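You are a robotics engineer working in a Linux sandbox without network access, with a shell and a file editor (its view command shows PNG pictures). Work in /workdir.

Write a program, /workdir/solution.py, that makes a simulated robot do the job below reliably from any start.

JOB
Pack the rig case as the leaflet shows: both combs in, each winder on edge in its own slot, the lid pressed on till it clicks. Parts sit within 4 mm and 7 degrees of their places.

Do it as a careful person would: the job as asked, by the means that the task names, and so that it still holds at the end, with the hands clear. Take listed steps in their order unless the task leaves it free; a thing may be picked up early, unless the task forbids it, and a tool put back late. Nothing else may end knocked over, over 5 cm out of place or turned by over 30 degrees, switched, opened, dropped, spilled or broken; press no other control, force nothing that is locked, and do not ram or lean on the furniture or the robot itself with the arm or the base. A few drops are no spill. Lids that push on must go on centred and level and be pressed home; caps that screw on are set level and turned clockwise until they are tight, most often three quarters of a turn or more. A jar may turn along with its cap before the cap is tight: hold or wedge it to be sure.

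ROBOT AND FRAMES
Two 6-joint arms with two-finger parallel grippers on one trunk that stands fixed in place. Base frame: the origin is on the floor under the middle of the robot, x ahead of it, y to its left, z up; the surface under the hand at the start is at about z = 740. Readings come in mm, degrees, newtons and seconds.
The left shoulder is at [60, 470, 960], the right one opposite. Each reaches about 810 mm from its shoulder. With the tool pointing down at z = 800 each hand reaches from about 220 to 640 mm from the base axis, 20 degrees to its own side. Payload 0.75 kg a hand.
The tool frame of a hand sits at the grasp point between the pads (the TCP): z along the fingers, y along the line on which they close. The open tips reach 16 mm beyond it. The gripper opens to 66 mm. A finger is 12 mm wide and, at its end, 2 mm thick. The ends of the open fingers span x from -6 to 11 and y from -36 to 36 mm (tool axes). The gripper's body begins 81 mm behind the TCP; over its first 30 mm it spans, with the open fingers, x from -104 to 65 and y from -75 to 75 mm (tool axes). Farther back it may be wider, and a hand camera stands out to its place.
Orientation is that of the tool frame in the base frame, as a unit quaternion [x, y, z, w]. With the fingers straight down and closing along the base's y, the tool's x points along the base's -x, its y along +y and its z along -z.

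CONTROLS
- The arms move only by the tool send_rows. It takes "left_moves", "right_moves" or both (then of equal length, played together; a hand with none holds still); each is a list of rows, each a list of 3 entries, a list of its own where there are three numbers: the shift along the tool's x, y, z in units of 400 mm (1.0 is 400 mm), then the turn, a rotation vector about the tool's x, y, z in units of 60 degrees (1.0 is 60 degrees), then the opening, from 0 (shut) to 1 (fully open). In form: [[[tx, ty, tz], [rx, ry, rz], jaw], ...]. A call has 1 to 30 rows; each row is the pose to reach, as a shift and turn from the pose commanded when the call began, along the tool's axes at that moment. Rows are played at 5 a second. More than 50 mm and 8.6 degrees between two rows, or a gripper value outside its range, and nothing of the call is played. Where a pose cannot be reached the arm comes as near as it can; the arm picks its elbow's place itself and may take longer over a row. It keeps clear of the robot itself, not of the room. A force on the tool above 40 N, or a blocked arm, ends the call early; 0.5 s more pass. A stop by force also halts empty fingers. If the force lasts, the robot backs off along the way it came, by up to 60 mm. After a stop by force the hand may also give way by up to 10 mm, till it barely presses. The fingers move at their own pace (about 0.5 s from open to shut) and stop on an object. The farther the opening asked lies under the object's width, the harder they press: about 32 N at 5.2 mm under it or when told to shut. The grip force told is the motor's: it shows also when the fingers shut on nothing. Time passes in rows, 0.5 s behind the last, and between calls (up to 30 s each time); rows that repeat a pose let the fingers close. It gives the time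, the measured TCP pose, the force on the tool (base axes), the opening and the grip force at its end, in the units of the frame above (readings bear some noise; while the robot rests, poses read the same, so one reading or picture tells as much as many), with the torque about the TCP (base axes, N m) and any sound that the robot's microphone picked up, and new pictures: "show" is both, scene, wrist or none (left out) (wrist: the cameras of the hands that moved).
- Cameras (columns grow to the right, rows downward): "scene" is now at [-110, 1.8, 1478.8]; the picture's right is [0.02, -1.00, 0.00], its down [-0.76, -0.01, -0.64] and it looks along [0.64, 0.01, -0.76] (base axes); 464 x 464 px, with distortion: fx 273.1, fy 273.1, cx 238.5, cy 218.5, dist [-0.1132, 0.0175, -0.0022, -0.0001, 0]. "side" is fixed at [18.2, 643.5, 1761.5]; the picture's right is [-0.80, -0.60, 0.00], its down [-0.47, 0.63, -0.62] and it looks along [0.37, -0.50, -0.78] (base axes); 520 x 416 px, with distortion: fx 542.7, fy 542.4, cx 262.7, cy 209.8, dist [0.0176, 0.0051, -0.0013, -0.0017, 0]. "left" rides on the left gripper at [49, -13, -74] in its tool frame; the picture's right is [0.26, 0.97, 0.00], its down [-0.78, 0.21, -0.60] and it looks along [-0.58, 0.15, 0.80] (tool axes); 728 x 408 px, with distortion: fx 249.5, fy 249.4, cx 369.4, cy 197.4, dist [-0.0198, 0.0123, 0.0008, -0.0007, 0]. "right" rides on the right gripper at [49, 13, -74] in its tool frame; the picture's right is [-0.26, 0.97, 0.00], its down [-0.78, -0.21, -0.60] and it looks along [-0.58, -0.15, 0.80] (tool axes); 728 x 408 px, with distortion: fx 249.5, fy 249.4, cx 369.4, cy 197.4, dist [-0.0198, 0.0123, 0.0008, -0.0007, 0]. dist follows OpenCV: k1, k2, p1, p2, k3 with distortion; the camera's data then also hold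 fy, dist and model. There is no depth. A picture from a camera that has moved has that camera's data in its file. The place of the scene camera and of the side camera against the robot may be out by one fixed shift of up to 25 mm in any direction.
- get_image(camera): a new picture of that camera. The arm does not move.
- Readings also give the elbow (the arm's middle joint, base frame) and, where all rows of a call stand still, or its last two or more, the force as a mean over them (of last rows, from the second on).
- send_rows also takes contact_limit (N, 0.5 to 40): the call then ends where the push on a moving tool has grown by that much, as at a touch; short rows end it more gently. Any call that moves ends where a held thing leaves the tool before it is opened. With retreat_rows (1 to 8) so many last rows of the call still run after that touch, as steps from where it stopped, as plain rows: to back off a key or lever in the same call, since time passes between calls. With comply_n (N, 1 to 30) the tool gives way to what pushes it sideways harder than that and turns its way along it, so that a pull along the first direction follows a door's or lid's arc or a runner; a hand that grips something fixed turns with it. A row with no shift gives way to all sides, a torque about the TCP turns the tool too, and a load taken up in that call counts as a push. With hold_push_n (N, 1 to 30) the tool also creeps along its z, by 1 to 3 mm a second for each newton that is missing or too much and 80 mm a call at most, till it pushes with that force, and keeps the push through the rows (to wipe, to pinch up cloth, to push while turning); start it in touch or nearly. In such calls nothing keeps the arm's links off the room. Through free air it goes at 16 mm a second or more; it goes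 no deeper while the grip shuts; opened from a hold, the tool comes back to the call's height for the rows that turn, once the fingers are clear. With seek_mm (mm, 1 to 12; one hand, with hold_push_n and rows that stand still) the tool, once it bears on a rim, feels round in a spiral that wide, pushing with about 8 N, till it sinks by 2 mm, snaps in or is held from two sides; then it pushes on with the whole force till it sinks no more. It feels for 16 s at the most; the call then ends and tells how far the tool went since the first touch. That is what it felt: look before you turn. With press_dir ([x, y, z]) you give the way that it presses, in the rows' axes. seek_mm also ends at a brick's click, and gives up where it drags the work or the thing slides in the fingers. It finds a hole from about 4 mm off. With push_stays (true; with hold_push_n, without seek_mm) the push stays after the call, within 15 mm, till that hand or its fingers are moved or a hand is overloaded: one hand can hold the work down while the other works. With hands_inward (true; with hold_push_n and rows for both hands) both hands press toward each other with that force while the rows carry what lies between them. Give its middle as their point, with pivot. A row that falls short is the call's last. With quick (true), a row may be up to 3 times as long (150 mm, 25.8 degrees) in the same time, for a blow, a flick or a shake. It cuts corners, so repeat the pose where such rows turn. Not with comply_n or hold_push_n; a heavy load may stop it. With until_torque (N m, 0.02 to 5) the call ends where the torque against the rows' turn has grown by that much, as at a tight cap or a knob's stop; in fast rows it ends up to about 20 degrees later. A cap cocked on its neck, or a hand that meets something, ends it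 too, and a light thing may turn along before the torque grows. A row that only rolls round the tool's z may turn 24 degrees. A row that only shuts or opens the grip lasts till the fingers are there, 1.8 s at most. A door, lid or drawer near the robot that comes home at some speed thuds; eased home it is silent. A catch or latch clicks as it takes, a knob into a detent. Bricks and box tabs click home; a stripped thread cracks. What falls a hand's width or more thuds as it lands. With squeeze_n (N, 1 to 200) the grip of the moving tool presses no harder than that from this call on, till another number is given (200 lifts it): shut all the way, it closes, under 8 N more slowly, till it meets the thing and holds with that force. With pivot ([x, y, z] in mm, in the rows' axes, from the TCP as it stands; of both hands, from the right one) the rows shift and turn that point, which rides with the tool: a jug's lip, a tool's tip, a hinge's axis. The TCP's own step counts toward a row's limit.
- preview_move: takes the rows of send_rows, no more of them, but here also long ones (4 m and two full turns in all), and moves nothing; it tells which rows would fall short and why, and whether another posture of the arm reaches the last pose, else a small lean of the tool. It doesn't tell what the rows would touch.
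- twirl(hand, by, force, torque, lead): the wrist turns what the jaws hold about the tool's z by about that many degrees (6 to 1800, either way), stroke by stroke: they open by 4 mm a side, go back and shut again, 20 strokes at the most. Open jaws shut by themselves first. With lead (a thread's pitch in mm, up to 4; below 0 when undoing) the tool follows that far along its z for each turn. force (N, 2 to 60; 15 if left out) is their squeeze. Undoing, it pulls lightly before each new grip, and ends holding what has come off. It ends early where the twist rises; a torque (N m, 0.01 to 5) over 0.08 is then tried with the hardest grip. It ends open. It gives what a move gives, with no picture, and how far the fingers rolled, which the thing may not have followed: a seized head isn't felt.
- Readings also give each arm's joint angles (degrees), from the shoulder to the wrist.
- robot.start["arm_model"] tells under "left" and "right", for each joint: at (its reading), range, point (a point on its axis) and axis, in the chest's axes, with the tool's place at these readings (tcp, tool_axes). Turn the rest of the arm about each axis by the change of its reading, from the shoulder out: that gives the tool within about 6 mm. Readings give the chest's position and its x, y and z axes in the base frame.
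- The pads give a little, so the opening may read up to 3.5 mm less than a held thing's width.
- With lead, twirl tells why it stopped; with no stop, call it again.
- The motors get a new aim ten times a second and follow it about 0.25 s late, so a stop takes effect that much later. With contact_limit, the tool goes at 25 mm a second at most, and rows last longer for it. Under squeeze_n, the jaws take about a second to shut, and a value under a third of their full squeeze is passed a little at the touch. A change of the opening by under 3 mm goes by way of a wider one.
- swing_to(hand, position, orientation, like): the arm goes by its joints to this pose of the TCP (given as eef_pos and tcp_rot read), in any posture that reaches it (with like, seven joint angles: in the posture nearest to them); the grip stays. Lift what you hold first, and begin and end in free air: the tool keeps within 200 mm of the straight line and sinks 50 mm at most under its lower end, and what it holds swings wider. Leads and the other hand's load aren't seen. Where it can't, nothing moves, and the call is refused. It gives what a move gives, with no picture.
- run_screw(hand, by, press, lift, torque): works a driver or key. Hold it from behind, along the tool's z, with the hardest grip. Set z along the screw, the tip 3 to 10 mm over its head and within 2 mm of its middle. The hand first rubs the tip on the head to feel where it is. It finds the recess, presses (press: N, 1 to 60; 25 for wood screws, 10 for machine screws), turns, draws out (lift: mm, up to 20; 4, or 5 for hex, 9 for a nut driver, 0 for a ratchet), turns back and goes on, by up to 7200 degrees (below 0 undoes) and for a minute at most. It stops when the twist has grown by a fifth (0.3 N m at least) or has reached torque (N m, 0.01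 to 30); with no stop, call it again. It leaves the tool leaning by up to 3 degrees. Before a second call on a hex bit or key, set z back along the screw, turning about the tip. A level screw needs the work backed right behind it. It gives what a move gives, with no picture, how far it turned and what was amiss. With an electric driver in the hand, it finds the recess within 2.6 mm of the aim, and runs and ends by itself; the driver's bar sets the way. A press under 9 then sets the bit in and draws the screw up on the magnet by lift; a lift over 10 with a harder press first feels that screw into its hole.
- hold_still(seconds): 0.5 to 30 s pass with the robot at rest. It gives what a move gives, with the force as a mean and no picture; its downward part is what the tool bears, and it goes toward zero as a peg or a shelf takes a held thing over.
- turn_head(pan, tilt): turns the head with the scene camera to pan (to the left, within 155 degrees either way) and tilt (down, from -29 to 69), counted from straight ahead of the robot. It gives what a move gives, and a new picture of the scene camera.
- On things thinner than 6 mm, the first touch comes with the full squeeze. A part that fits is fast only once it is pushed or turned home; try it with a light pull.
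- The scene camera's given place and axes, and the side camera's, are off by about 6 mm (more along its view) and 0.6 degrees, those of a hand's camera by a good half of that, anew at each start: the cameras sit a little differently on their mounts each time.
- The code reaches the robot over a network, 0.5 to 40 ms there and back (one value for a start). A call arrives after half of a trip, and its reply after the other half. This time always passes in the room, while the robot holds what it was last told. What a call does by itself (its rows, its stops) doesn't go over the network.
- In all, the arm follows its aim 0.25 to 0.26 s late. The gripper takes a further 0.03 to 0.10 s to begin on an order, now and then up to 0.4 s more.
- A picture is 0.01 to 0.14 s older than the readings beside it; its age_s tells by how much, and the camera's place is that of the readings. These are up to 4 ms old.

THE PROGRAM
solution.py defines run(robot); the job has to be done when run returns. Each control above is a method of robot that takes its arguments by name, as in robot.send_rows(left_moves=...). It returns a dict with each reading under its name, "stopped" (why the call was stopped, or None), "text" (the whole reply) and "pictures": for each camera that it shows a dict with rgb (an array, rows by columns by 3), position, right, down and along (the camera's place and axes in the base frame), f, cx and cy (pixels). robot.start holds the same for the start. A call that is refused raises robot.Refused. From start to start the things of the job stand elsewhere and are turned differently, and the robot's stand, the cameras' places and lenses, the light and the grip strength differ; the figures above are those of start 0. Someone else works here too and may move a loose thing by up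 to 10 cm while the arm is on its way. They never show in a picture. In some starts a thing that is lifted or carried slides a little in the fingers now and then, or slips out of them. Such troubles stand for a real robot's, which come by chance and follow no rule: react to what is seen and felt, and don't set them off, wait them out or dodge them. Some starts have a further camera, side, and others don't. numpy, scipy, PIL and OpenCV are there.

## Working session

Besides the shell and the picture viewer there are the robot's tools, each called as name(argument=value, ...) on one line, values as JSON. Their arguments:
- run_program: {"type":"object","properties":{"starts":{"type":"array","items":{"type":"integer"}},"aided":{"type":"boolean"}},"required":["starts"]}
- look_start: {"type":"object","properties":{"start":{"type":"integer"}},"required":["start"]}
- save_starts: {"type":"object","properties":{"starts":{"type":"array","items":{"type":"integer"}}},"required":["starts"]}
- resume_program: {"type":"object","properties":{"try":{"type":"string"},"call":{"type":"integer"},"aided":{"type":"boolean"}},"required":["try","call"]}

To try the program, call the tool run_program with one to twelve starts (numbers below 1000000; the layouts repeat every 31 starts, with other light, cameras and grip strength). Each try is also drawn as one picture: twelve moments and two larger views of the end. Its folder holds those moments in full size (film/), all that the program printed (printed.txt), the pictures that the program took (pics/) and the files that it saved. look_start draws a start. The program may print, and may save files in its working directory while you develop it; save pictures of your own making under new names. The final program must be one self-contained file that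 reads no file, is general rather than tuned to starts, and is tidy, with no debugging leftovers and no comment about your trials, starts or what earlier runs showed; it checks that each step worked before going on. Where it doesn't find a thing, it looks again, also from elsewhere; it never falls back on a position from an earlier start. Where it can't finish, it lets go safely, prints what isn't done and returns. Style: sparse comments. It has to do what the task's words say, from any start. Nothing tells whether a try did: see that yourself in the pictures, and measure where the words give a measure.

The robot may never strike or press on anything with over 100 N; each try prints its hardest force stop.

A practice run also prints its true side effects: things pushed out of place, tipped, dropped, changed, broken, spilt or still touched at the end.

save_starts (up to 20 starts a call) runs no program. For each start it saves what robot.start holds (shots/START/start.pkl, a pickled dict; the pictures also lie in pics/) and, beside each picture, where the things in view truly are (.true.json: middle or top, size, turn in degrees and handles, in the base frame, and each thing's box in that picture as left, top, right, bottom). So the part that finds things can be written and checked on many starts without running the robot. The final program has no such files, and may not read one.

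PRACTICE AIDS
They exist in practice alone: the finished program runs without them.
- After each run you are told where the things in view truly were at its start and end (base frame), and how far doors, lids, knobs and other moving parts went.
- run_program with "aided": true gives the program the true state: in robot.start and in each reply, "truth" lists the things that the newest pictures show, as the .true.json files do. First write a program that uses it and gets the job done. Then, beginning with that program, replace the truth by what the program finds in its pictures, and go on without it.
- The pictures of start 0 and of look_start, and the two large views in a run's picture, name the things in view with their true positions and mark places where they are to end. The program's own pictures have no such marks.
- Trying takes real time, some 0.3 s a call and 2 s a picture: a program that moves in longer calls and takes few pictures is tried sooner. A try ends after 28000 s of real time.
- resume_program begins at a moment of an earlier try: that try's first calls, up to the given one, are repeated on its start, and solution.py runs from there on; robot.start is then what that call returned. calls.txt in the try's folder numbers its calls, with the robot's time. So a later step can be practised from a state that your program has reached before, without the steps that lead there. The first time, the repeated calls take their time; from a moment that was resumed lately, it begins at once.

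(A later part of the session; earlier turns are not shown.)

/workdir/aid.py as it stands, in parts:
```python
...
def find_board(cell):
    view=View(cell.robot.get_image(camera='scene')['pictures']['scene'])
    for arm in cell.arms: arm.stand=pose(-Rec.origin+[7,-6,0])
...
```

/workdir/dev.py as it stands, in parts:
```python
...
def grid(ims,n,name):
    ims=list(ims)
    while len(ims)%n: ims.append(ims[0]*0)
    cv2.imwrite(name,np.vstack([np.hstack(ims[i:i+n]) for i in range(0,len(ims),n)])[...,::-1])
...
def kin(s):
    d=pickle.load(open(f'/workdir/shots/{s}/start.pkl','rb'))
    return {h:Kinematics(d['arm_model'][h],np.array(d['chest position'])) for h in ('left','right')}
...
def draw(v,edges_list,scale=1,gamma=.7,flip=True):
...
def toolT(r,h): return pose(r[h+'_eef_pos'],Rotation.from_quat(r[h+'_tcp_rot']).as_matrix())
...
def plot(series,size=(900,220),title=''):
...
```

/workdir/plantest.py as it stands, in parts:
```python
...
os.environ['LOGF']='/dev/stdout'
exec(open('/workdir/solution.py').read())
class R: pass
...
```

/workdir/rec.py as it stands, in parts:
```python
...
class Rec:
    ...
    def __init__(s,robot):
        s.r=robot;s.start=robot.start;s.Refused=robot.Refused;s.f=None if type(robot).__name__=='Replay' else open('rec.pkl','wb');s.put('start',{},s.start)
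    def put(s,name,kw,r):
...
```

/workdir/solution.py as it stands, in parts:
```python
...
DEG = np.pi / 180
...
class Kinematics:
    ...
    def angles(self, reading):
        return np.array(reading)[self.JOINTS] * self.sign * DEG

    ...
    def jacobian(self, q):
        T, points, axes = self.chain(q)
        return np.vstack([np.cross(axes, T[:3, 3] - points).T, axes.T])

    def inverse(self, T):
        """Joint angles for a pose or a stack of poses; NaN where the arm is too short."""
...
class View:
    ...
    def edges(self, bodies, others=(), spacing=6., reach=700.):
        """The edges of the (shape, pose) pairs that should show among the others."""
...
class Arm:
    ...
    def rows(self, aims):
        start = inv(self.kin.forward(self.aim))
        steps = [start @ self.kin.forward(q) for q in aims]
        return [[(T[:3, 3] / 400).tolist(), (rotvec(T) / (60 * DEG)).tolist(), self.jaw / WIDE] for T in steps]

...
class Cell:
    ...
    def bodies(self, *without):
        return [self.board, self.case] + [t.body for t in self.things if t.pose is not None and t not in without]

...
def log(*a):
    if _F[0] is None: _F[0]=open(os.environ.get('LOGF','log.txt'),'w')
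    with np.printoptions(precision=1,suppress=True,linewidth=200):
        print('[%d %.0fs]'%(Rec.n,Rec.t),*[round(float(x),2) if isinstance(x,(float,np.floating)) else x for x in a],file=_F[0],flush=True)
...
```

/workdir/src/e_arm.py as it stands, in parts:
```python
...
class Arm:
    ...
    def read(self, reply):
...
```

```bash
cd /workdir && cut -c1-190 runs/008_start7/log.txt | sed 's/  */ /g' | head -150
```

```text
[4 8s] move right err [ 0.8 -0.4 -0.4 -0.2 0.1 -0.2] dq*10 [-0.3 1.7 -2.9 -1.7 1.7 3.1] q [38. 47. 49. 26. 72. 91.]
[5 8s] look right n 370 share 0.78 corr [-2.3 4.9 2.7 0.4 2. -3.1] w 66.1
[6 10s] move right err [ 1. -0.7 1.2 0.1 -0.3 -0. ] dq*10 [-0.8 -2.2 0.8 -1.4 -1.3 -1. ] q [42. 32. 73. 23. 79. 73.]
[7 11s] look right n 283 share 0.7 corr [-0.3 0.2 0.2 -0. 0. 0. ] w 66.1
[8 13s] move right err [-0.2 0.6 -2.5 -0.2 -0. 0.2] dq*10 [ 1.7 2. 1.1 -2.2 -2.5 -0.9] q [18. 34. 71. 19. 89. 52.]
[9 14s] look right n 465 share 0.99 corr [ 0.3 -0.5 -0.3 0. -0.1 -0. ] w 66.1
[10 17s] move right err [-2. -0.6 1. -0. -0. 0.2] dq*10 [ 0.3 -5.6 8.5 1. -1.8 -3.2] q [30. 49. 51. 30. 56. 90.]
[11 17s] look right n 479 share 0.86 corr [ 0.7 0.8 -0. 0.1 0. 0. ] w 66.1
[12 21s] move right err [-1.3 0.2 3.2 0.1 0. -0.2] dq*10 [ 0.4 -2. -3.9 -0.2 6.3 2.8] q [ 0. -0. 88. -0. 76. 91.]
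[13 24s] move left err [-0.1 -0.5 -0.1 0.3 -0.2 -0.1] dq*10 [-1.6 -0.3 -0.1 3.2 -1. -0.7] q [-25. 47. 47. -21. 96. -65.]
[14 24s] look left n 745 share 0.79 corr [-13.7 3. -3.4 0.3 -2.7 -2.6] w 66.1
[15 27s] move left err [ 0.9 1.1 0.2 -0.3 -0.2 -0. ] dq*10 [ 1.9 -2.2 3. -0.1 -3. 3.1] q [-38. 35. 69. -17. 97. -40.]
[16 27s] look left n 734 share 0.75 corr [ 0.2 1.2 -0.1 -0.1 0.2 0. ] w 66.1
[17 30s] move left err [ 1.3 -1.6 0.6 0. -0.4 -0.1] dq*10 [-2.2 0.2 -2.6 0.6 -1.3 -1.1] q [-15. 21. 92. -8. 92. -17.]
[18 30s] look left n 659 share 0.78 corr [-0. 0.6 -0.1 0.2 -0. -0.1] w 66.1
[19 34s] move left err [-0.7 1.5 -0.4 -0.2 0.2 -0.1] dq*10 [ 2.3 0.6 0.3 -1.9 2.7 3.2] q [ -1. 41. 57. -25. 86. -59.]
[20 34s] look left n 521 share 0.72 corr [-0.4 0.9 -0.3 0.1 -0.1 -0. ] w 66.1
[21 36s] move left err [ 0.4 1.6 -0.9 0.2 0.2 -0. ] dq*10 [ 1.1 2.1 -3.1 2. 3.5 -0.6] q [-18. 49. 46. -28. 75. -95.]
[22 37s] look left n 747 share 0.85 corr [-0.1 -0.7 -0.1 0. 0. 0. ] w 66.1
[22 37s] PLAN comb at [-161. -47. 8.] left home cost 1.45 face 0 pad [13. -0. 1.2] pitch 8.0 skew [0. 0. 0.] goal [ 0. 45.6 11. ] lean 0.0
[23 43s] move left err [-2.2 2.1 -2.9 0.6 0.3 0.1] dq*10 [-0.9 0.7 4.9 0.3 1.6 -1.6] q [-58. 55. 47. -2. 88. -5.]
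[24 43s] look left n 310 share 0.87 corr [ 0.1 0.2 -0.6 -0.1 0.1 0.1] w 66.1
[24 43s] follow comb True 254 0.96 moved [-0.2 0. 0. -0.4 0.1 0.1] est-true [-0.2 0. 0. ] yaw 0.1 tilt 0.4/0
[25 45s] move left err [-0.4 -2.2 -1.4 -0.6 -0.1 -0.2] dq*10 [-1. 0.2 1.8 -1.7 -7.6 1.3] q [-58. 57. 49. -2. 82. -5.]
[26 48s] move left err [ 1.1 -1.3 2.6 -0.3 -0.3 0.2] dq*10 [-0. -2.1 -1.4 0.8 -0.7 -1.9] q [-58. 59. 49. -2. 81. -5.]
[27 48s] look left n 149 share 0.86 corr [-0.3 -0.2 -0.5 0. 0. 0. ] w 45.9
[27 48s] follow comb True 345 0.97 moved [ 0.2 -0. -0. 0.2 -0.4 0. ] est-true [ 0. 0. -0.] yaw 0.1 tilt 0.3/0
[28 50s] move left err [-0.1 -0.3 -0.3 -0.2 0.1 0.3] dq*10 [ 0.6 -0.1 0.8 -2.4 -1.5 -1.2] q [-58. 59. 50. -2. 81. -5.]
[30 52s] move left err [-1.5 1.6 -3.5 0.5 0.1 -0. ] dq*10 [-0.8 0.8 5.7 1.1 -1.9 -0.8] q [-58. 55. 48. -2. 87. -5.]
[31 53s] look left n 179 share 0.91 corr [ 0.2 0.1 0.4 0. -0. 0. ] w 28.8
[31 53s] follow comb True 292 0.9 moved [-0.1 0.2 0.2 0.2 -0.1 -0.3] est-true [-0.4 -0.4 -0.2] yaw 0.1 tilt 0.2/0
[32 58s] move left err [-0.6 -1.2 0.4 0. -0. 0.1] dq*10 [-1.6 0.8 -2.3 0.9 1.6 -2.9] q [-41. 55. 46. 4. 74. 134.]
[33 59s] look left n 314 share 0.87 corr [ 0.5 0.5 -0.4 -0.1 0.2 -0. ] w 28.8
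[33 59s] follow comb True 318 0.91 moved [-0.1 0.2 0.2 -0.2 -0.2 0. ] est-true [ 0.2 -0.1 0.4] yaw -0.0 tilt 0.4/0
[34 60s] move left err [-0.7 0.4 -2.8 0.1 0.3 0.3] dq*10 [ 0.1 2.7 0.1 -0.8 0. -2.7] q [-41. 57. 47. 4. 72. 134.]
[35 61s] look left n 328 share 0.93 corr [-0.1 -0.1 -0.1 -0. 0. 0. ] w 28.8
[35 61s] follow comb True 330 0.93 moved [ 0. -0. 0. 0. -0. -0.] est-true [ 0.4 -0. -0.3] yaw 0.3 tilt 0.2/0
[35 61s] before 8 off [-0.6 0.3 30.7 0.1 0.2 0.3]
[36 62s] move left err [ 1.9 0.5 -0.1 -0.1 -0.3 -0.2] dq*10 [ 1.4 0.1 0.3 0.7 -3.7 3.2] q [-41. 57. 47. 4. 72. 135.]
[36 62s] after 8 off [ 2. 0.5 29.3 -0.1 -0.3 -0.2]
[37 63s] look left n 327 share 0.91 corr [ 0. 0. -0. 0. 0. 0.] w 28.8
[37 63s] follow comb True 336 0.95 moved [-0. -0. -0. -0. 0. 0.] est-true [-0. 0.3 0.2] yaw -0.2 tilt 0.3/0
[37 63s] before 5 off [ 2. 0.7 29.2 -0.1 -0.3 -0.2]
[38 65s] move left err [ 0.8 1.1 0.9 0. -0.1 -0.2] dq*10 [ 1.1 -1.6 1.3 0.3 -0.2 3.5] q [-41. 57. 47. 4. 72. 134.]
[38 65s] after 5 off [ 0.8 1.1 27.4 0. -0.1 -0.2]
[39 66s] look left n 339 share 0.92 corr [-0. -0.2 -0.1 -0. -0. 0. ] w 28.8
[39 66s] follow comb True 341 0.97 moved [ 0. 0. 0. -0. -0. -0.] est-true [-0.4 -0.2 0.1] yaw -0.2 tilt 0.1/0
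[39 66s] before 3 off [ 0.6 1.1 27.1 0. -0.1 -0.2]
[40 67s] move left err [-0.1 -1. 2. -0.1 -0.1 0.3] dq*10 [-0.9 -1.2 -1.3 0.1 1.2 -3.3] q [-41. 57. 47. 4. 72. 134.]
[40 67s] after 3 off [-0.1 -1.1 26.4 -0.1 -0.1 0.3]
[41 68s] look left n 331 share 0.92 corr [-0. 0.1 0.1 0.1 0. 0. ] w 28.8
[41 68s] follow comb True 341 0.97 moved [ 0. 0. -0. -0. 0. 0.] est-true [-0.1 -0.4 -0.6] yaw 0.3 tilt 0.2/0
[41 68s] gate 0 off [-0.1 -1.1 26.4 -0.1 -0.1 0.3]
[42 72s] move left err [ 0.6 0.3 3.6 -0.4 -0.2 0.1] dq*10 [ 1. -6.7 6.6 -1.1 -4. -0.2] q [-41. 59. 48. 4. 68. 134.]
[42 72s] down 0 off [ 0.6 0.2 1.5 -0.4 -0.2 0.1]
[43 73s] look left n 219 share 0.81 corr [-0.2 -0.2 -0.2 -0. 0. -0.1] w 28.8
[43 73s] follow comb True 348 0.96 moved [-0. -0. -0.1 -0. 0.2 -0. ] est-true [-0.6 -0.1 -0.6] yaw 0.1 tilt 0.4/0
[43 73s] seen 0 off [ 0.4 0.2 1.4 -0.4 -0. 0.1]
[45 75s] move left err [-0.5 2.6 -2.5 0.2 0.2 0.3] dq*10 [ 1.4 -0.8 6.2 0.5 -1.8 -2.3] q [-40. 56. 47. 4. 73. 134.]
[46 76s] look left n 410 share 0.88 corr [-0.1 0.2 0.2 -0. 0. -0.1] w 65.8
[46 76s] follow comb True 307 0.97 moved [-0.1 0.1 -0.1 0.3 0. -0. ] est-true [-0.7 -0.1 0.3] yaw 0.0 tilt 0.1/0
[46 76s] released 0 off [ 0.3 0.3 1.3 -0.1 0. 0. ]
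[46 76s] PLAN comb at [ -65. -150. 8.] right home cost 1.57 face 0 pad [-13. 0. 1.2] pitch 24.0 skew [0. 0. 0.] goal [ 0. -68.8 11. ] lean 0.0
[47 80s] move left err [-1.5 -2.5 3.1 -0.2 -0.2 -0.1] dq*10 [-2.9 -3.8 -1. -1.1 2.9 -2.2] q [ -0. -0. 88. -0. 75. 114.]
[49 90s] move right err [-2.4 -2.8 -4.3 -0.1 0.3 -0.2] dq*10 [-0. 0.4 8.5 -1.6 -4.8 5.7] q [ 53. 34. 92. -29. 44. -110.]
[50 91s] look right n 269 share 0.89 corr [ 0.2 -0.4 0. -0. 0.1 -0. ] w 66.1
[50 91s] follow comb True 272 1.0 moved [ 0.1 -0.4 0.9 0.3 -0.2 0.4] est-true [ 0.1 -0.4 0.9] yaw 0.4 tilt 0.3/0
[51 93s] move right err [-1. -1.6 -3. -0.6 0.3 -0.3] dq*10 [ 0.5 3.8 -1.2 0.4 4.9 1. ] q [ 53. 37. 92. -32. 40. -108.]
[52 95s] move right err [-0.5 -1.3 -2.2 -0.2 0.2 -0.3] dq*10 [-0.2 2.4 0.1 -0.1 1.4 2.3] q [ 53. 40. 92. -33. 38. -105.]
[53 96s] look right n 182 share 0.79 corr [-0.2 -0. -0.5 0.1 -0.1 -0.1] w 40.0
[53 96s] follow comb True 300 0.97 moved [-0.5 0.1 -0.5 0.1 0.1 -0.1] est-true [-0.4 -0.3 0.4] yaw 0.3 tilt 0.4/0
[54 97s] move right err [ 2.6 2.9 0.9 0.4 -0.1 0.2] dq*10 [-1.1 2.5 -6.8 2.6 -1.5 -4.3] q [ 53. 40. 91. -33. 37. -106.]
[55 98s] move right err [-0.9 0.9 -0.6 0.2 0.1 0. ] dq*10 [ 0.9 0.5 0.2 1.3 -1.7 0.3] q [ 53. 40. 92. -33. 37. -106.]
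[57 101s] move right err [-0.1 1.1 -0.4 0.1 0.1 0.1] dq*10 [ 0.3 1.5 -2.3 2.5 0.3 -2. ] q [ 53. 34. 91. -29. 43. -111.]
[58 102s] look right n 116 share 0.9 corr [-0.2 0.2 -0. -0. 0.1 -0. ] w 29.1
[58 102s] follow comb True 245 0.84 moved [ 1.3 0. 1. -0.1 0.1 -0.2] est-true [-0.6 -0.4 0.2] yaw 0.2 tilt 0.4/0
[59 104s] move right err [-0.8 -0.4 1.2 0.4 -0.3 -0.1] dq*10 [ 0.6 -6.7 11.5 -2.7 -8.5 6.2] q [ 53. 53. 54. -23. 59. -121.]
[60 105s] look right n 304 share 0.88 corr [-0.4 0.3 -0. -0.1 0.1 -0.1] w 29.1
[60 105s] follow comb True 256 0.85 moved [ 0. -0. -0.1 0.1 -0. -0. ] est-true [-1. 0.1 0.4] yaw -0.3 tilt 0.6/0
[61 106s] move right err [ 0.3 1.1 -0.5 0.2 -0. -0.1] dq*10 [ 0.2 2.1 -3.1 0.9 -0.3 1.2] q [ 53. 55. 53. -23. 58. -121.]
[62 107s] look right n 231 share 0.87 corr [ 0. 0.1 -0.3 -0. -0. -0. ] w 29.1
[62 107s] follow comb True 276 0.89 moved [ 0. -0. -0. 0.1 -0. 0. ] est-true [-0.5 -0.6 -0.2] yaw -0.1 tilt 0.3/0
[62 107s] before 8 off [ 0.5 1.2 32.8 0.2 -0.1 -0.1]
[63 108s] move right err [ 0.1 -1.3 -3.9 0.1 0.2 0. ] dq*10 [-1.6 1.1 5.1 1.3 -6.4 -0.1] q [ 53. 56. 54. -23. 57. -121.]
[63 108s] after 8 off [ 0.1 -1.3 25.5 0.1 0.2 0. ]
[64 109s] look right n 182 share 0.91 corr [ 0. 0.1 -0. -0. -0. -0. ] w 29.1
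[64 109s] follow comb True 284 0.94 moved [-0. 0. 0. 0.1 -0.1 -0. ] est-true [-0.9 -0.3 -0.6] yaw -0.0 tilt 0.2/0
[64 109s] before 5 off [ 0.1 -1.4 25.4 0.1 0.1 -0. ]
[65 110s] move right err [-0.6 -0.7 -0.1 -0.2 0.1 0.1] dq*10 [-0. -1.2 2.4 0.4 0.4 -1.4] q [ 53. 56. 54. -23. 58. -121.]
[65 110s] after 5 off [-0.7 -0.7 26.3 -0.2 0.1 0.1]
[66 111s] look right n 188 share 0.88 corr [ 0.1 0.1 -0.1 0. -0. -0. ] w 29.1
[66 111s] follow comb True 284 0.92 moved [-0. -0. 0. 0. 0. 0.] est-true [-0.6 -0.4 0.2] yaw 0.1 tilt 0.2/1
[66 111s] before 3 off [-0.6 -0.5 26.2 -0.2 0.1 0.1]
[67 113s] move right err [ 0.7 1.7 0.3 -0. -0.1 0.2] dq*10 [ 0.5 3.9 -8.1 0.7 3.4 -3. ] q [ 53. 56. 53. -23. 58. -121.]
[67 113s] after 3 off [ 0.7 1.7 24.8 -0. -0.1 0.2]
[68 113s] look right n 160 share 0.87 corr [ 0.1 0. -0. 0. 0. -0. ] w 29.1
[68 113s] follow comb True 288 0.93 moved [ 0. 0. -0. 0. 0. 0.] est-true [-1. 0.1 -0.1] yaw 0.2 tilt 0.1/0
[68 113s] gate 0 off [ 1. 2. 24.9 0. -0. 0.2]
[69 117s] move right err [ 0.7 3.5 14.6 0.9 -0.4 -0.1] dq*10 [ 1.1 -13.5 -1.3 3. 5.4 -0.9] q [ 53. 57. 54. -24. 55. -120.]
[69 117s] down 0 off [ 0.8 3.6 12.7 0.9 -0.4 -0.1]
[70 118s] look right n 92 share 0.82 corr [-0.2 -0.1 0.2 0. 0. 0. ] w 29.1
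[70 118s] follow comb True 298 0.96 moved [-0. -0.1 0. 0.2 0.4 0.1] est-true [-0.4 -0.3 -0.2] yaw -0.1 tilt 1.1/1
[70 118s] seen 0 off [ 0.6 3.6 12.8 1.1 -0.1 -0.1]
[72 122s] move right err [-0.1 -1.3 -1.5 -0.4 0.4 0.1] dq*10 [-1. 2.4 -2.8 2.7 4.8 -5.3] q [ 53. 54. 53. -23. 60. -122.]
[73 123s] look right n 368 share 0.88 corr [-0. -0. -0.1 0. 0. 0. ] w 66.1
[73 123s] follow comb True 170 0.58 moved [-0.4 -1.8 -4.9 11. -0.3 -0. ] est-true [-0.8 1.9 0.9] yaw -0.2 tilt 12.1/27
[73 123s] released 0 off [ 0.2 1.8 7.9 12.1 -0.4 -0.2]
[73 123s] PLAN long red winder at [-33. 312. 15.] left home cost 0.03 face 0 pad [0. 0. 8.] pitch 16.0 skew [0. 0. 0.] goal [-52. 45.6 20.5] lean 0.0
[74 128s] move right err [ 0.2 -0.7 6.3 -0.3 -0.7 0.4] dq*10 [-0.3 -3.9 -5.9 -1.5 2.4 -4.8] q [ -0. -0. 87. -0. 75. -115.]
[75 130s] move left err [ 1.8 0. 0.1 -0.1 -0. 0.1] dq*10 [ 1.3 2.2 -4.4 -1.1 1.2 1.1] q [-22. 30. 92. 15. 66. 57.]
[76 131s] look left n 666 share 0.85 corr [-0.4 0.8 0.4 0. -0.1 0. ] w 65.8
[76 131s] follow long red winder True 115 0.93 moved [ 0.1 1. 0.3 0.1 -0.2 -0.1] est-true [0.1 1. 0.3] yaw -0.1 tilt 0.2/0
[77 133s] move left err [ 0.9 -1.1 1.8 -0.2 -0.1 0.2] dq*10 [-0.2 -1.2 -2.5 -2.1 1.7 -0.2] q [-22. 33. 94. 15. 62. 55.]
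[78 135s] move left err [ 0.3 0. -0. -0.3 -0.1 -0. ] dq*10 [ 1. -1. 1.3 -1.6 -3.2 1.7] q [-22. 36. 95. 16. 58. 54.]
[79 136s] look left n 468 share 0.88 corr [-0.1 0.3 -0.4 0. -0. 0.1] w 24.9
[79 136s] follow long red winder True 162 0.99 moved [-0.1 -0.1 -0.7 -0.6 0.6 -0.1] est-true [-0. 0.9 -0.5] yaw -0.2 tilt 0.6/0
[81 139s] move left err [-0. 0.7 -0.7 -0. 0.1 0.3] dq*10 [ 1.3 1.4 -0.9 -1.4 1. -1. ] q [-22. 30. 93. 15. 66. 57.]
[82 140s] look left n 480 share 0.84 corr [ 0. -0. 0.1 0. -0. -0. ] w 9.0
[82 140s] follow long red winder True 133 0.95 moved [ 0.1 -0.2 -0.2 0.1 0.6 0.1] est-true [ 0.4 0.7 -1. ] yaw 0.2 tilt 0.4/0
[83 146s] move left err [ 0.3 0.1 0.8 0. -0. -0.2] dq*10 [ 0.2 0.1 -1.9 0.6 2.3 1.8] q [ -38. 40. 74. -17. 59. -124.]
[84 147s] look left n 375 share 0.99 corr [-0.4 0.2 0.1 -0. -0.1 0. ] w 9.0
[84 147s] follow long red winder True 98 0.74 moved [ 0.1 -0.7 -0.6 -4.8 0.3 0.3] est-true [-0.6 -0.1 1.8] yaw 0.1 tilt 4.8/1
[85 149s] move left err [ 0.9 0.6 0.6 0. -0.2 0.1] dq*10 [ 0.5 -1.1 0.8 1.5 -1.4 -0.9] q [ -39. 43. 71. -12. 61. -127.]
[86 149s] look left n 337 share 0.98 corr [-0.3 -0.1 -0.4 0. 0. -0. ] w 9.0
[86 149s] follow long red winder True 111 0.79 moved [-0.3 0.7 -3. 4.1 -0.1 -0.3] est-true [-0.6 0.7 -1.2] yaw -0.2 tilt 4.2/4
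[86 149s] before 8 off [ 0.4 1. 23.3 4.1 -0.3 -0.3]
[87 154s] move left err [ 0. 1.4 -2.4 0.6 0.2 -0.1] dq*10 [ 0.1 3.7 -3. 4.2 4.3 -1.3] q [ -38. 43. 74. -16. 57. -124.]
[87 154s] after 8 off [-0.1 1.6 19.5 0.6 0.2 -0.1]
[88 155s] look left n 327 share 0.98 corr [ 0.1 0. 0. 0. -0. -0. ] w 9.0
[88 155s] follow long red winder True 95 0.96 moved [-0.1 -0.2 -0.5 -0.9 -0.1 0.2] est-true [-1. 0.2 -2.4] yaw 0.1 tilt 0.3/1
[88 155s] before 5 off [-0. 1.5 19.1 -0.3 0.1 0.1]
[89 156s] move left err [ 0.8 0.8 0.2 -0. 0.1 0. ] dq*10 [ 1.5 0.5 -1.2 -0.9 1.7 1.4] q [ -38. 43. 73. -16. 57. -124.]
[89 156s] after 5 off [ 0.7 0.7 19.2 -0. 0.1 0. ]
[90 157s] look left n 321 share 0.98 corr [-0.1 -0.1 -0.2 0. 0. -0. ] w 9.0
[90 157s] follow long red winder True 101 0.74 moved [-0.1 -0.1 -0.8 -0.5 -0.1 0.2] est-true [-1.4 0.1 -3.2] yaw 0.1 tilt 0.5/1
[90 157s] before 3 off [ 0.6 0.5 18.3 -0.5 0. 0.1]
[91 158s] move left err [-0.2 -0.7 -0.3 0.3 0.1 -0.3] dq*10 [-1.1 2.5 -4.6 2.1 4.6 0.1] q [ -38. 43. 73. -15. 58. -124.]
[91 158s] after 3 off [-0.3 -0.6 16.7 0.3 0.1 -0.3]
[92 159s] look left n 320 share 0.97 corr [-0.1 -0. -0.2 -0. 0. -0. ] w 9.0
[92 159s] follow long red winder True 104 0.78 moved [-0.1 -0.1 0. -1.2 0. 0.2] est-true [-1.3 -0.2 -2.8] yaw 0.9 tilt 1.0/2
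[92 159s] gate 0 off [-0.3 -0.8 16.7 -1. 0.1 -0.1]
[93 162s] move left err [ 0.3 -2.5 3.9 -0.4 -0.2 0.3] dq*10 [-1.4 -3.3 -1.2 -1.6 -0.7 -3.2] q [ -39. 45. 72. -15. 57. -125.]
[93 162s] down 0 off [ 0.4 -2.7 1.9 -0.4 -0.2 0.3]
[94 163s] look left n 318 share 0.94 corr [ 0.1 0.1 0.1 -0. 0. -0. ] w 9.0
[94 163s] follow long red winder True 102 0.75 moved [-0. -0.2 -0.6 -0.1 -0.2 0.2] est-true [-1.6 -0.2 -3.4] yaw 0.4 tilt 0.7/2
[94 163s] seen 0 off [ 0.4 -2.9 1.1 -0.6 -0.4 0.4]
[96 166s] move left err [-0.1 -0.3 -2. 0.3 0.1 0.2] dq*10 [-0.9 3.5 -2.8 2.2 1.4 -3.8] q [ -39. 42. 70. -13. 62. -127.]
[97 167s] look left n 456 share 0.87 corr [ 0.1 0.1 -0.1 -0. 0. 0. ] w 66.1
[97 167s] follow long red winder True 119 0.92 moved [-0. 0.7 0.4 0.7 0.2 -0.4] est-true [-0.6 -0.5 0. ] yaw 0.0 tilt 0.3/0
[97 167s] released 0 off [ 0.4 -2.2 1.5 0.2 -0.3 0. ]
```

```bash
cd /workdir && cat > replay.py <<'EOF'
import os,sys,pickle,glob
os.environ['LOGF']=os.environ.get('LOGF','/tmp/replay.log')
import cv2
class Done(BaseException): pass
def records(d):
    f=open(d+'/rec.pkl','rb'); out=[]
    while True:
        try: out.append(pickle.load(f))
        except Exception: return out
def with_rgb(d,n,r):
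    r=dict(r); r['pictures']={c:{**p,'rgb':cv2.imread('%s/pics/%03d_%s.png'%(d,n,c))[...,::-1]} for c,p in r['pictures'].items()}
    return r
class Replay:
    class Refused(Exception): pass
    def __init__(s,d,until=10**9):
        s.d=d; s.L=records(d)[:until+1]; s.n=0; s.start=with_rgb(d,0,s.L[0][2])
    def __getattr__(s,name):
        def call(**kw):
            s.n+=1
            if s.n>=len(s.L): raise Done()
            nm,k,r=s.L[s.n]
            if nm!=name or set(k)!=set(kw): print('DIVERGED at',s.n,nm,list(k),name,list(kw)); raise Done()
            if isinstance(r,str): raise s.Refused(r)
            return with_rgb(s.d,s.n,r)
        return call
def load(path):
    G={'__name__':'sol'}; exec(compile(open(path).read(),path,'exec'),G); return G
def replay(G,d,until=10**9):
    try: G['run'](Replay(d,until))
    except Done: pass
EOF
ls runs/008_start7/pics | head -20; grep cpu runs/008*/log.txt; head -8 runs/008_start7/calls.txt
```

```text
000_left.json
000_left.png
000_right.json
000_right.png
000_scene.json
000_scene.png
000_side.json
000_side.png
003_scene.json
003_scene.png
005_right.json
005_right.png
008_right.json
008_right.png
010_right.json
010_right.png
013_right.json
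013_right.png
017_left.json
017_left.png
runs/008_start19/log.txt:[139 229s] cpu 10.57 {'move': 0.6, 'locate': 1.4, 'look': 2.8, 'plan_move': 3.2, 'track': 1.2, 'follow': 1.2}
runs/008_start7/log.txt:[122 214s] cpu 8.91 {'move': 0.6, 'locate': 1.3, 'look': 2.6, 'plan_move': 2.1, 'track': 1.1, 'follow': 1.1}
1 1.8 s swing_to
2 3.7 s swing_to
3 3.7 s get_image
4 7.5 s send_rows
5 8.2 s send_rows
6 10.2 s send_rows
7 10.9 s send_rows
8 13.2 s send_rows
```

```bash
cd /workdir && python3 - <<'EOF'
s=open('replay.py').read()
s=s.replace("s.start=with_rgb(d,0,s.L[0][2])","s.start=with_rgb(d,0,s.L[0][2]); s.nums=sorted({int(os.path.basename(f).split('_')[0]) for f in glob.glob(d+'/pics/*.png')})[1:]")
s=s.replace("return with_rgb(s.d,s.n,r)","return with_rgb(s.d,s.nums.pop(0),r) if r['pictures'] else r")
open('replay.py','w').write(s)
EOF
cat > see.py <<'EOF'
# see.py run_dir calls [solution] [mode] : draws fits at those calls
import sys
from replay import *
import numpy as np, dev
d=glob.glob('runs/'+sys.argv[1])[0]; want=eval(sys.argv[2]); sol=sys.argv[3] if len(sys.argv)>3 and sys.argv[3]!='-' else d+'/solution.py'
zoom=len(sys.argv)>4
G=load(sol); V={}
def hook(kind,v,cell,x):
    if getattr(v,'n',None) in want:
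        V.setdefault(v.n,[v,[]]); f=v.last
        if hasattr(f,'edges'):
            e=v.edges([x.body] if kind=='follow' and x.pose is not None else [cell.board,cell.case],cell.bodies(x) if kind=='follow' else cell.bodies()[2:],5)
            V[v.n][1].append((e.points,(255,255,0) if kind=='look' else (0,255,255)))
G['HOOK']=hook
replay(G,d,max(want))
ims=[]
for n in want:
    v,e=V[n]
    im=dev.draw(v,e,2)[300:816,364:1092].copy() if zoom else dev.draw(v,e,1)
    cv2.putText(im,str(n),(5,20),0,.7,(0,255,0),2); ims.append(im)
dev.grid(ims,min(2,len(ims)),'v/a.png')
EOF
python3 see.py 008_start7 "[79,82,84,86,92,68]" - z
```

```text
(no output)
```

View /workdir/v/a.png

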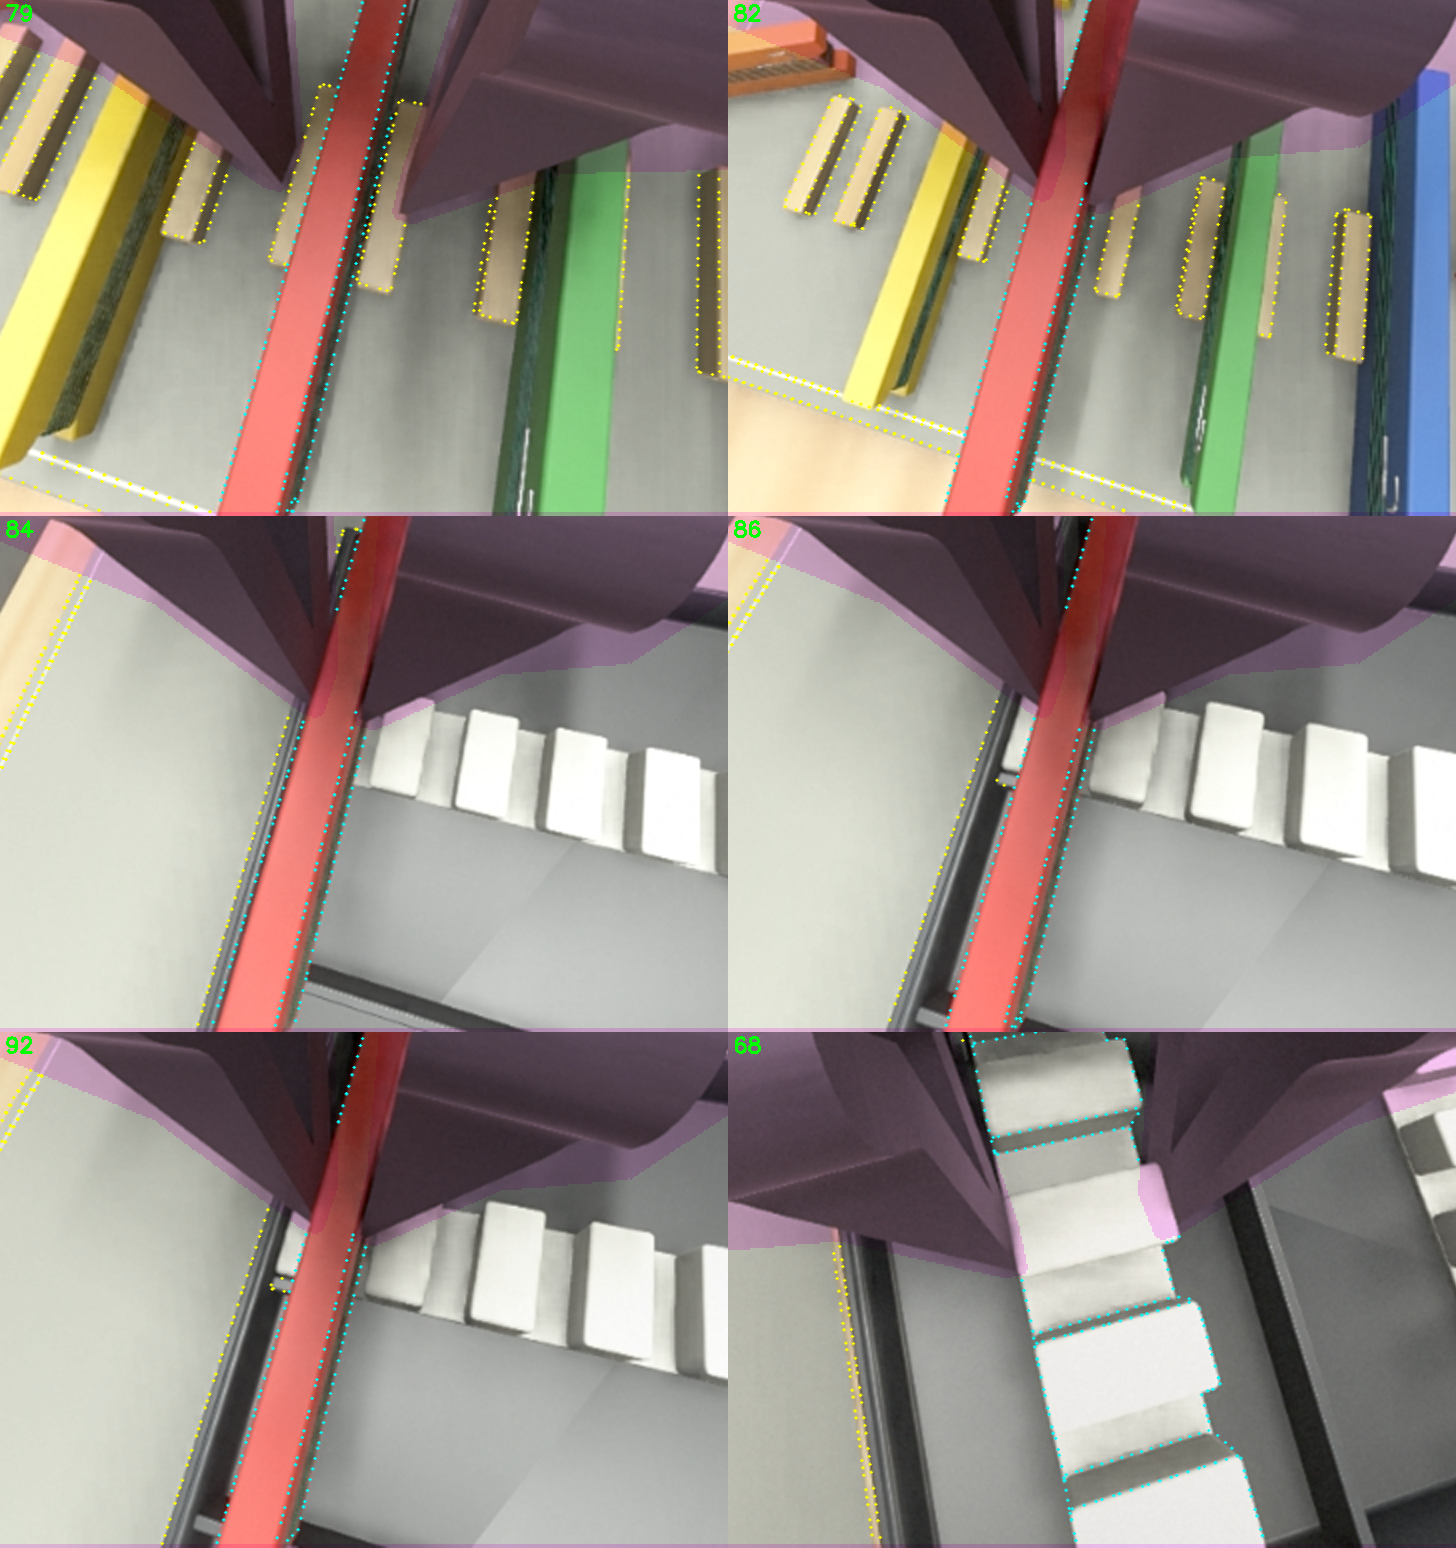

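```bash
cd /workdir && cat > fr.py <<'EOF'
import sys
from replay import *
import numpy as np
np.set_printoptions(precision=2,suppress=True,linewidth=170,floatmode='fixed',sign=' ')
d=glob.glob('runs/'+sys.argv[1])[0]; G=load(d+'/solution.py'); D=np.pi/180
play=G['Cell'].play; rows=[]
def p(cell,arm,aims,**k):
    q0=arm.q.copy(); a0=arm.aim.copy(); r=play(cell,arm,aims,**k); rows.append((G['Rec'].n,arm.name[0],len(aims),(arm.aim-a0)/D,(arm.q-q0)/D,(arm.q-arm.aim)/D,arm.force)); return r
G['Cell'].play=p
replay(G,d)
a,b=eval(sys.argv[2])
for r in rows:
    if a<=r[0]<=b: print('%3d %s %2d'%r[:3],'da',r[3],'dq',r[4],'lag',r[5],np.round(r[6]).astype(int))
EOF
python3 fr.py 008_start7 "(32,43)"; python3 fr.py 008_start7 "(59,70)"; python3 fr.py 008_start7 "(83,94)"
```

```text
 32 l 21 da [ 17.28   3.19  -1.74   5.87 -13.35 140.14] dq [ 16.92   0.78  -2.19   5.91 -12.50 139.47] lag [-0.31  0.56  0.61  0.04  0.37 -0.43] [-13  11   2]
 33 l  1 da [ 0.00  0.00  0.00  0.00  0.00  0.00] dq [ 0.01  0.00 -0.01  0.06 -0.16  0.10] lag [-0.30  0.56  0.61  0.10  0.21 -0.33] [-7  5  1]
 34 l  4 da [-0.03  1.43  1.07  0.17 -1.63 -0.73] dq [ 0.05  1.66  0.56 -0.02 -1.55 -0.41] lag [-0.22  0.79  0.10 -0.08  0.29 -0.00] [-18  15   2]
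 35 l  1 da [ 0.00  0.00  0.00  0.00  0.00  0.00] dq [ 0.00  0.01 -0.01  0.03 -0.03 -0.00] lag [-0.22  0.80  0.08 -0.05  0.26 -0.00] [-14  11   2]
 36 l  4 da [ 0.01  0.17  0.19  0.04 -0.50  0.52] dq [ 0.15  0.04  0.22  0.11 -0.85  0.56] lag [-0.08  0.67  0.12  0.02 -0.08  0.04] [-7  5  2]
 37 l  1 da [ 0.00  0.00  0.00  0.00  0.00  0.00] dq [ 0.01  0.01  0.01  0.00  0.00  0.00] lag [-0.08  0.67  0.13  0.02 -0.08  0.04] [-11   8   2]
 38 l  5 da [-0.33  0.23  0.11 -0.10 -0.03 -0.47] dq [-0.05  0.06  0.22  0.02 -0.01 -0.02] lag [ 0.21  0.50  0.24  0.14 -0.06  0.48] [ 7 -5  2]
 39 l  1 da [ 0.00  0.00  0.00  0.00  0.00  0.00] dq [ 0.01 -0.00  0.06 -0.03 -0.03  0.00] lag [ 0.22  0.50  0.30  0.11 -0.09  0.49] [ 6 -5  4]
 40 l  5 da [-0.04  0.26 -0.59 -0.17 -0.32 -0.17] dq [-0.20  0.22 -0.29 -0.01  0.00 -0.68] lag [ 0.07  0.46  0.59  0.27  0.23 -0.02] [-8  8  2]
 41 l  1 da [ 0.00  0.00  0.00  0.00  0.00  0.00] dq [-0.01  0.02 -0.03 -0.00  0.01 -0.00] lag [ 0.06  0.48  0.56  0.27  0.24 -0.02] [-9  7  4]
 42 l 17 da [ 0.30  2.38  1.19  0.40 -3.01 -0.15] dq [ 0.18  1.75  1.47  0.01 -3.48 -0.02] lag [-0.06 -0.15  0.83 -0.13 -0.24  0.11] [-5  5  6]
 43 l  1 da [ 0.00  0.00  0.00  0.00  0.00  0.00] dq [ 0.01 -0.00  0.01  0.00  0.01  0.00] lag [-0.05 -0.16  0.84 -0.12 -0.23  0.11] [-6  5  6]
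 59 r  6 da [ -0.75  21.87 -38.34   6.15  16.45 -11.05] dq [ -0.35  19.23 -37.04   5.75  15.56 -10.33] lag [ 0.29 -0.04  1.94 -0.36 -0.91  0.93] [-12 -16   0]
 60 r  1 da [ 0.00  0.00  0.00  0.00  0.00  0.00] dq [-0.01  0.08 -0.19  0.04  0.09  0.03] lag [ 0.27  0.04  1.75 -0.32 -0.82  0.96] [-12 -16   1]
 61 r  4 da [-0.06  1.73  0.18 -0.49 -2.21  0.97] dq [-0.06  2.23 -0.79 -0.15 -1.06  0.21] lag [ 0.27  0.54  0.78  0.01  0.34  0.20] [-11 -14   3]
 62 r  1 da [ 0.00  0.00  0.00  0.00  0.00  0.00] dq [-0.00  0.04 -0.07 -0.03  0.00  0.00] lag [ 0.27  0.58  0.71 -0.02  0.34  0.20] [-11 -14   2]
 63 r  5 da [-0.00  0.26  1.22 -0.14 -0.29  0.13] dq [-0.17  0.23  0.91 -0.02 -0.92  0.06] lag [ 0.10  0.55  0.40  0.10 -0.28  0.13] [-2 -2  2]
 64 r  1 da [ 0.00  0.00  0.00  0.00  0.00  0.00] dq [-0.00 -0.01  0.04 -0.01 -0.01  0.04] lag [ 0.10  0.54  0.44  0.09 -0.29  0.17] [-2 -3  2]
 65 r  4 da [ 0.38  0.26 -1.12 -0.01  0.55 -0.51] dq [ 0.14  0.09 -0.39 -0.03  0.52 -0.20] lag [-0.14  0.37  1.17  0.07 -0.32  0.47] [-6 -8  2]
 66 r  1 da [ 0.00  0.00  0.00  0.00  0.00  0.00] dq [ 0.02  0.04 -0.05 -0.04  0.01 -0.03] lag [-0.13  0.41  1.13  0.03 -0.31  0.44] [-5 -8  2]
 67 r  4 da [-0.10  0.23 -0.06 -0.07 -0.62  0.57] dq [ 0.04  0.64 -0.94  0.01  0.08 -0.04] lag [ 0.01  0.82  0.24  0.12  0.39 -0.16] [-12 -16   2]
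 68 r  1 da [ 0.00  0.00  0.00  0.00  0.00  0.00] dq [-0.00  0.03 -0.08  0.00  0.01 -0.01] lag [ 0.01  0.85  0.16  0.12  0.40 -0.17] [-11 -14   2]
 69 r 17 da [-0.19  2.43  1.04 -0.81 -2.51  1.49] dq [ 0.08  0.86  0.89 -0.54 -2.32  1.55] lag [ 0.28 -0.72  0.01  0.38  0.59 -0.11] [-3  1 16]
 70 r  1 da [ 0.00  0.00  0.00  0.00  0.00  0.00] dq [ 0.03 -0.01  0.07 -0.11 -0.11  0.21] lag [ 0.30 -0.73  0.08  0.27  0.48  0.10] [-1  4 15]
 83 l 30 da [ -16.09   12.22  -19.28  -31.74   -6.94 -181.08] dq [ -15.95   10.08  -19.37  -31.58   -6.34 -180.40] lag [ 0.19  0.34  0.73  0.24  0.38  0.35] [-12  11   2]
 84 l  1 da [ 0.00  0.00  0.00  0.00  0.00  0.00] dq [-0.01  0.02 -0.03 -0.03 -0.06 -0.02] lag [ 0.18  0.36  0.70  0.21  0.33  0.32] [-11   9   2]
 85 l  5 da [-1.50  3.71 -3.01  5.32  2.06 -3.64] dq [-1.45  3.61 -2.80  5.00  1.31 -3.80] lag [ 0.23  0.26  0.91 -0.10 -0.43  0.17] [-14  13   1]
 86 l  1 da [ 0.00  0.00  0.00  0.00  0.00  0.00] dq [-0.01  0.03 -0.07 -0.00  0.02 -0.01] lag [ 0.22  0.30  0.84 -0.10 -0.41  0.16] [-12  11   1]
 87 l 20 da [ 1.73 -3.62  4.52 -5.07 -4.71  4.39] dq [ 1.28 -0.92  3.22 -4.34 -3.59  3.81] lag [-0.22  3.00 -0.46  0.63  0.70 -0.42] [11 -9 -5]
 88 l  1 da [ 0.00  0.00  0.00  0.00  0.00  0.00] dq [ 0.01 -0.02  0.01 -0.01  0.01 -0.02] lag [-0.21  2.98 -0.45  0.63  0.71 -0.44] [10 -8 -4]
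 89 l  4 da [-0.65  2.94 -1.84  1.22  1.37 -1.09] dq [-0.09  0.30 -0.65  0.33  0.47 -0.29] lag [ 0.35  0.34  0.74 -0.27 -0.19  0.35] [-14  12   2]
 90 l  1 da [ 0.00  0.00  0.00  0.00  0.00  0.00] dq [-0.01  0.01 -0.04  0.00  0.03 -0.01] lag [ 0.34  0.36  0.70 -0.27 -0.16  0.35] [-12  11   0]
 91 l  5 da [-0.16  0.31 -0.45  0.47  0.39 -0.31] dq [-0.34  0.52 -0.80  0.72  0.73 -0.37] lag [ 0.17  0.57  0.34 -0.02  0.18  0.29] [-1  2  2]
 92 l  1 da [ 0.00  0.00  0.00  0.00  0.00  0.00] dq [-0.00  0.01 -0.02 -0.00 -0.01 -0.00] lag [ 0.17  0.58  0.32 -0.02  0.17  0.29] [-5  4  3]
 93 l 12 da [-0.32  2.17 -0.42  0.94 -1.76 -0.48] dq [-0.41  1.72 -0.29  0.68 -1.51 -0.81] lag [ 0.08  0.13  0.45 -0.28  0.41 -0.03] [-5  3  6]
 94 l  1 da [ 0.00  0.00  0.00  0.00  0.00  0.00] dq [-0.00 -0.00  0.07 -0.00 -0.11  0.00] lag [ 0.08  0.12  0.52 -0.28  0.31 -0.03] [-4  3  6]
```

```bash
cd /workdir && cat > fr2.py <<'EOF'
import sys
from replay import *
import numpy as np
np.set_printoptions(precision=2,suppress=True,linewidth=170,floatmode='fixed',sign=' ')
D=np.pi/180; ims=[]
for d in sorted(glob.glob('runs/'+sys.argv[1])):
    G=load(d+'/solution.py')
    play=G['Cell'].play; rows=[]
    def p(cell,arm,aims,**k):
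        q0=arm.q.copy(); r=play(cell,arm,aims,**k); J=arm.kin.jacobian(arm.q)
        tau=J.T@np.r_[np.array(r.get(arm.name+'_mean force',arm.force))/1000,r[arm.name+'_ft_torque']]
        if 'show' in k: rows.append(np.r_[arm.side,(arm.q-arm.aim)/D,tau])
        return r
    G['Cell'].play=p
    replay(G,d); R=np.array(rows)
    for j in range(6):
        im=np.full((250,250,3),255,np.uint8); x,y=R[:,1+j],R[:,7+j]
        for s,a,b in zip(R[:,0],x,y): cv2.circle(im,(int(10+230*(a-x.min())/np.ptp(x)),int(240-220*(b-y.min())/np.ptp(y))),2,(200,0,0) if s>0 else (0,0,200),-1)
        cv2.putText(im,'%d: %.2f..%.2f t %.2f..%.2f'%(j,x.min(),x.max(),y.min(),y.max()),(2,12),0,.42,(0,0,0)); im[:,-1]=0; ims.append(im)
import dev; dev.grid(ims,6,'v/a.png')
EOF
python3 fr2.py "008*"
```

```text
(no output)
```

View /workdir/v/a.png

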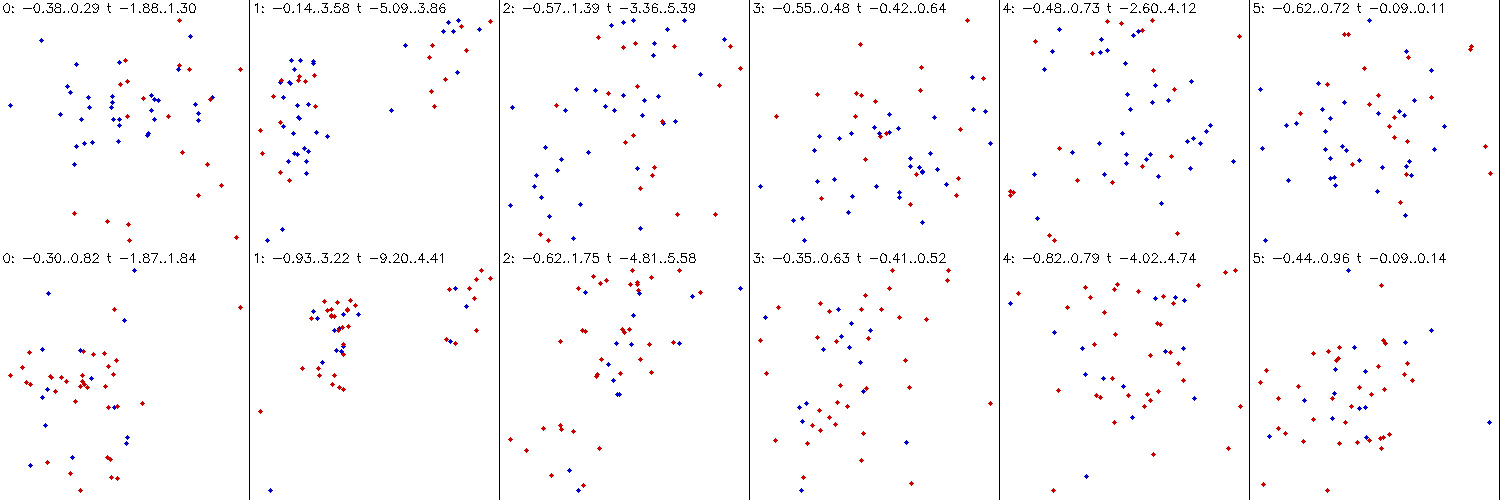

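```bash
cd /workdir && sed -n '/^def run/,$p' runs/007_start0/solution.py; python3 - <<'EOF'
from dev import *
L=pickle.load(open('runs/007_start0/log.pkl','rb')); k=kin(0)['right']
L=[l for l in L if l[1]=='right' and 'right_joint angles' in l[3]]
A=np.array([l[2] for l in L])/DEG
Q=np.array([k.inverse(toolT(l[3],'right')) for l in L])/DEG
Q2=np.array([k.angles(l[3]['right_joint angles']) for l in L])/DEG
print([ (i,l[0]) for i,l in enumerate(L) if i==0 or l[0]!=L[i-1][0]],len(L))
grid([plot([(A[3:,j]-A[3,j]).clip(-3,3),(Q2[3:,j]-A[3,j]).clip(-3,3)],(1400,200),str(j)) for j in range(6)],1,'v/a.png')
EOF
```

```text
def run(robot):
    import time; t0=time.time()
    R=PArm(robot,'right')
    R.swing(pose([400,-250,950],ori(0,0)))
    R.go([500,-120,900],ori(-90,25)); q0=R.q.copy()
    def path(qs,tag):
        T0=R.k.forward(R.q)
        rows=[[((inv(T0)@T)[:3,3]/400).tolist(),(rotvec(inv(T0)@T)/DEG/60).tolist(),R.jaw] for T in map(R.k.forward,qs)]
        r=robot.send_rows(right_moves=rows); R.q=np.array(qs[-1]); LOG.append((tag,'right',R.q,r))
    for i in range(4): LOG.append(('hold','right',R.q,robot.hold_still(seconds=.5)))
    for i in range(6): path([R.q],'null')
    e=np.array([.15,0,0,.3,.3,0])*DEG
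    for s in [1]*7+[-1]*7: path([R.q+s*e],'step')
    for s in [1]*7+[-1]*7: path([R.q+s*e*i/4 for i in (1,2,3,4)],'ramp')
    for s in [-1]*12+[1]*8:
        T=R.k.forward(R.q); path([R.k.inverse(shifted(T,EZ*s*i)) for i in (1,2,3,4)],'down')
    a=np.array([.5,2.5,1.5,.8,.8,.8])*DEG
    for s in [1,-1,1,-1,1,-1]:
        path([q0+s*a*k for k in (1.2,1.2,0,-1,-1,0,.7,.7,-.55,-.55,.4,.4,-.25,.15,0)],'dith')
    pickle.dump(LOG,open('log.pkl','wb'))
    print(t0%10000,time.time()%10000)
[(0, 'swing'), (1, 'go'), (2, 'hold'), (6, 'null'), (12, 'step'), (26, 'ramp'), (40, 'down'), (60, 'dith')] 66
```

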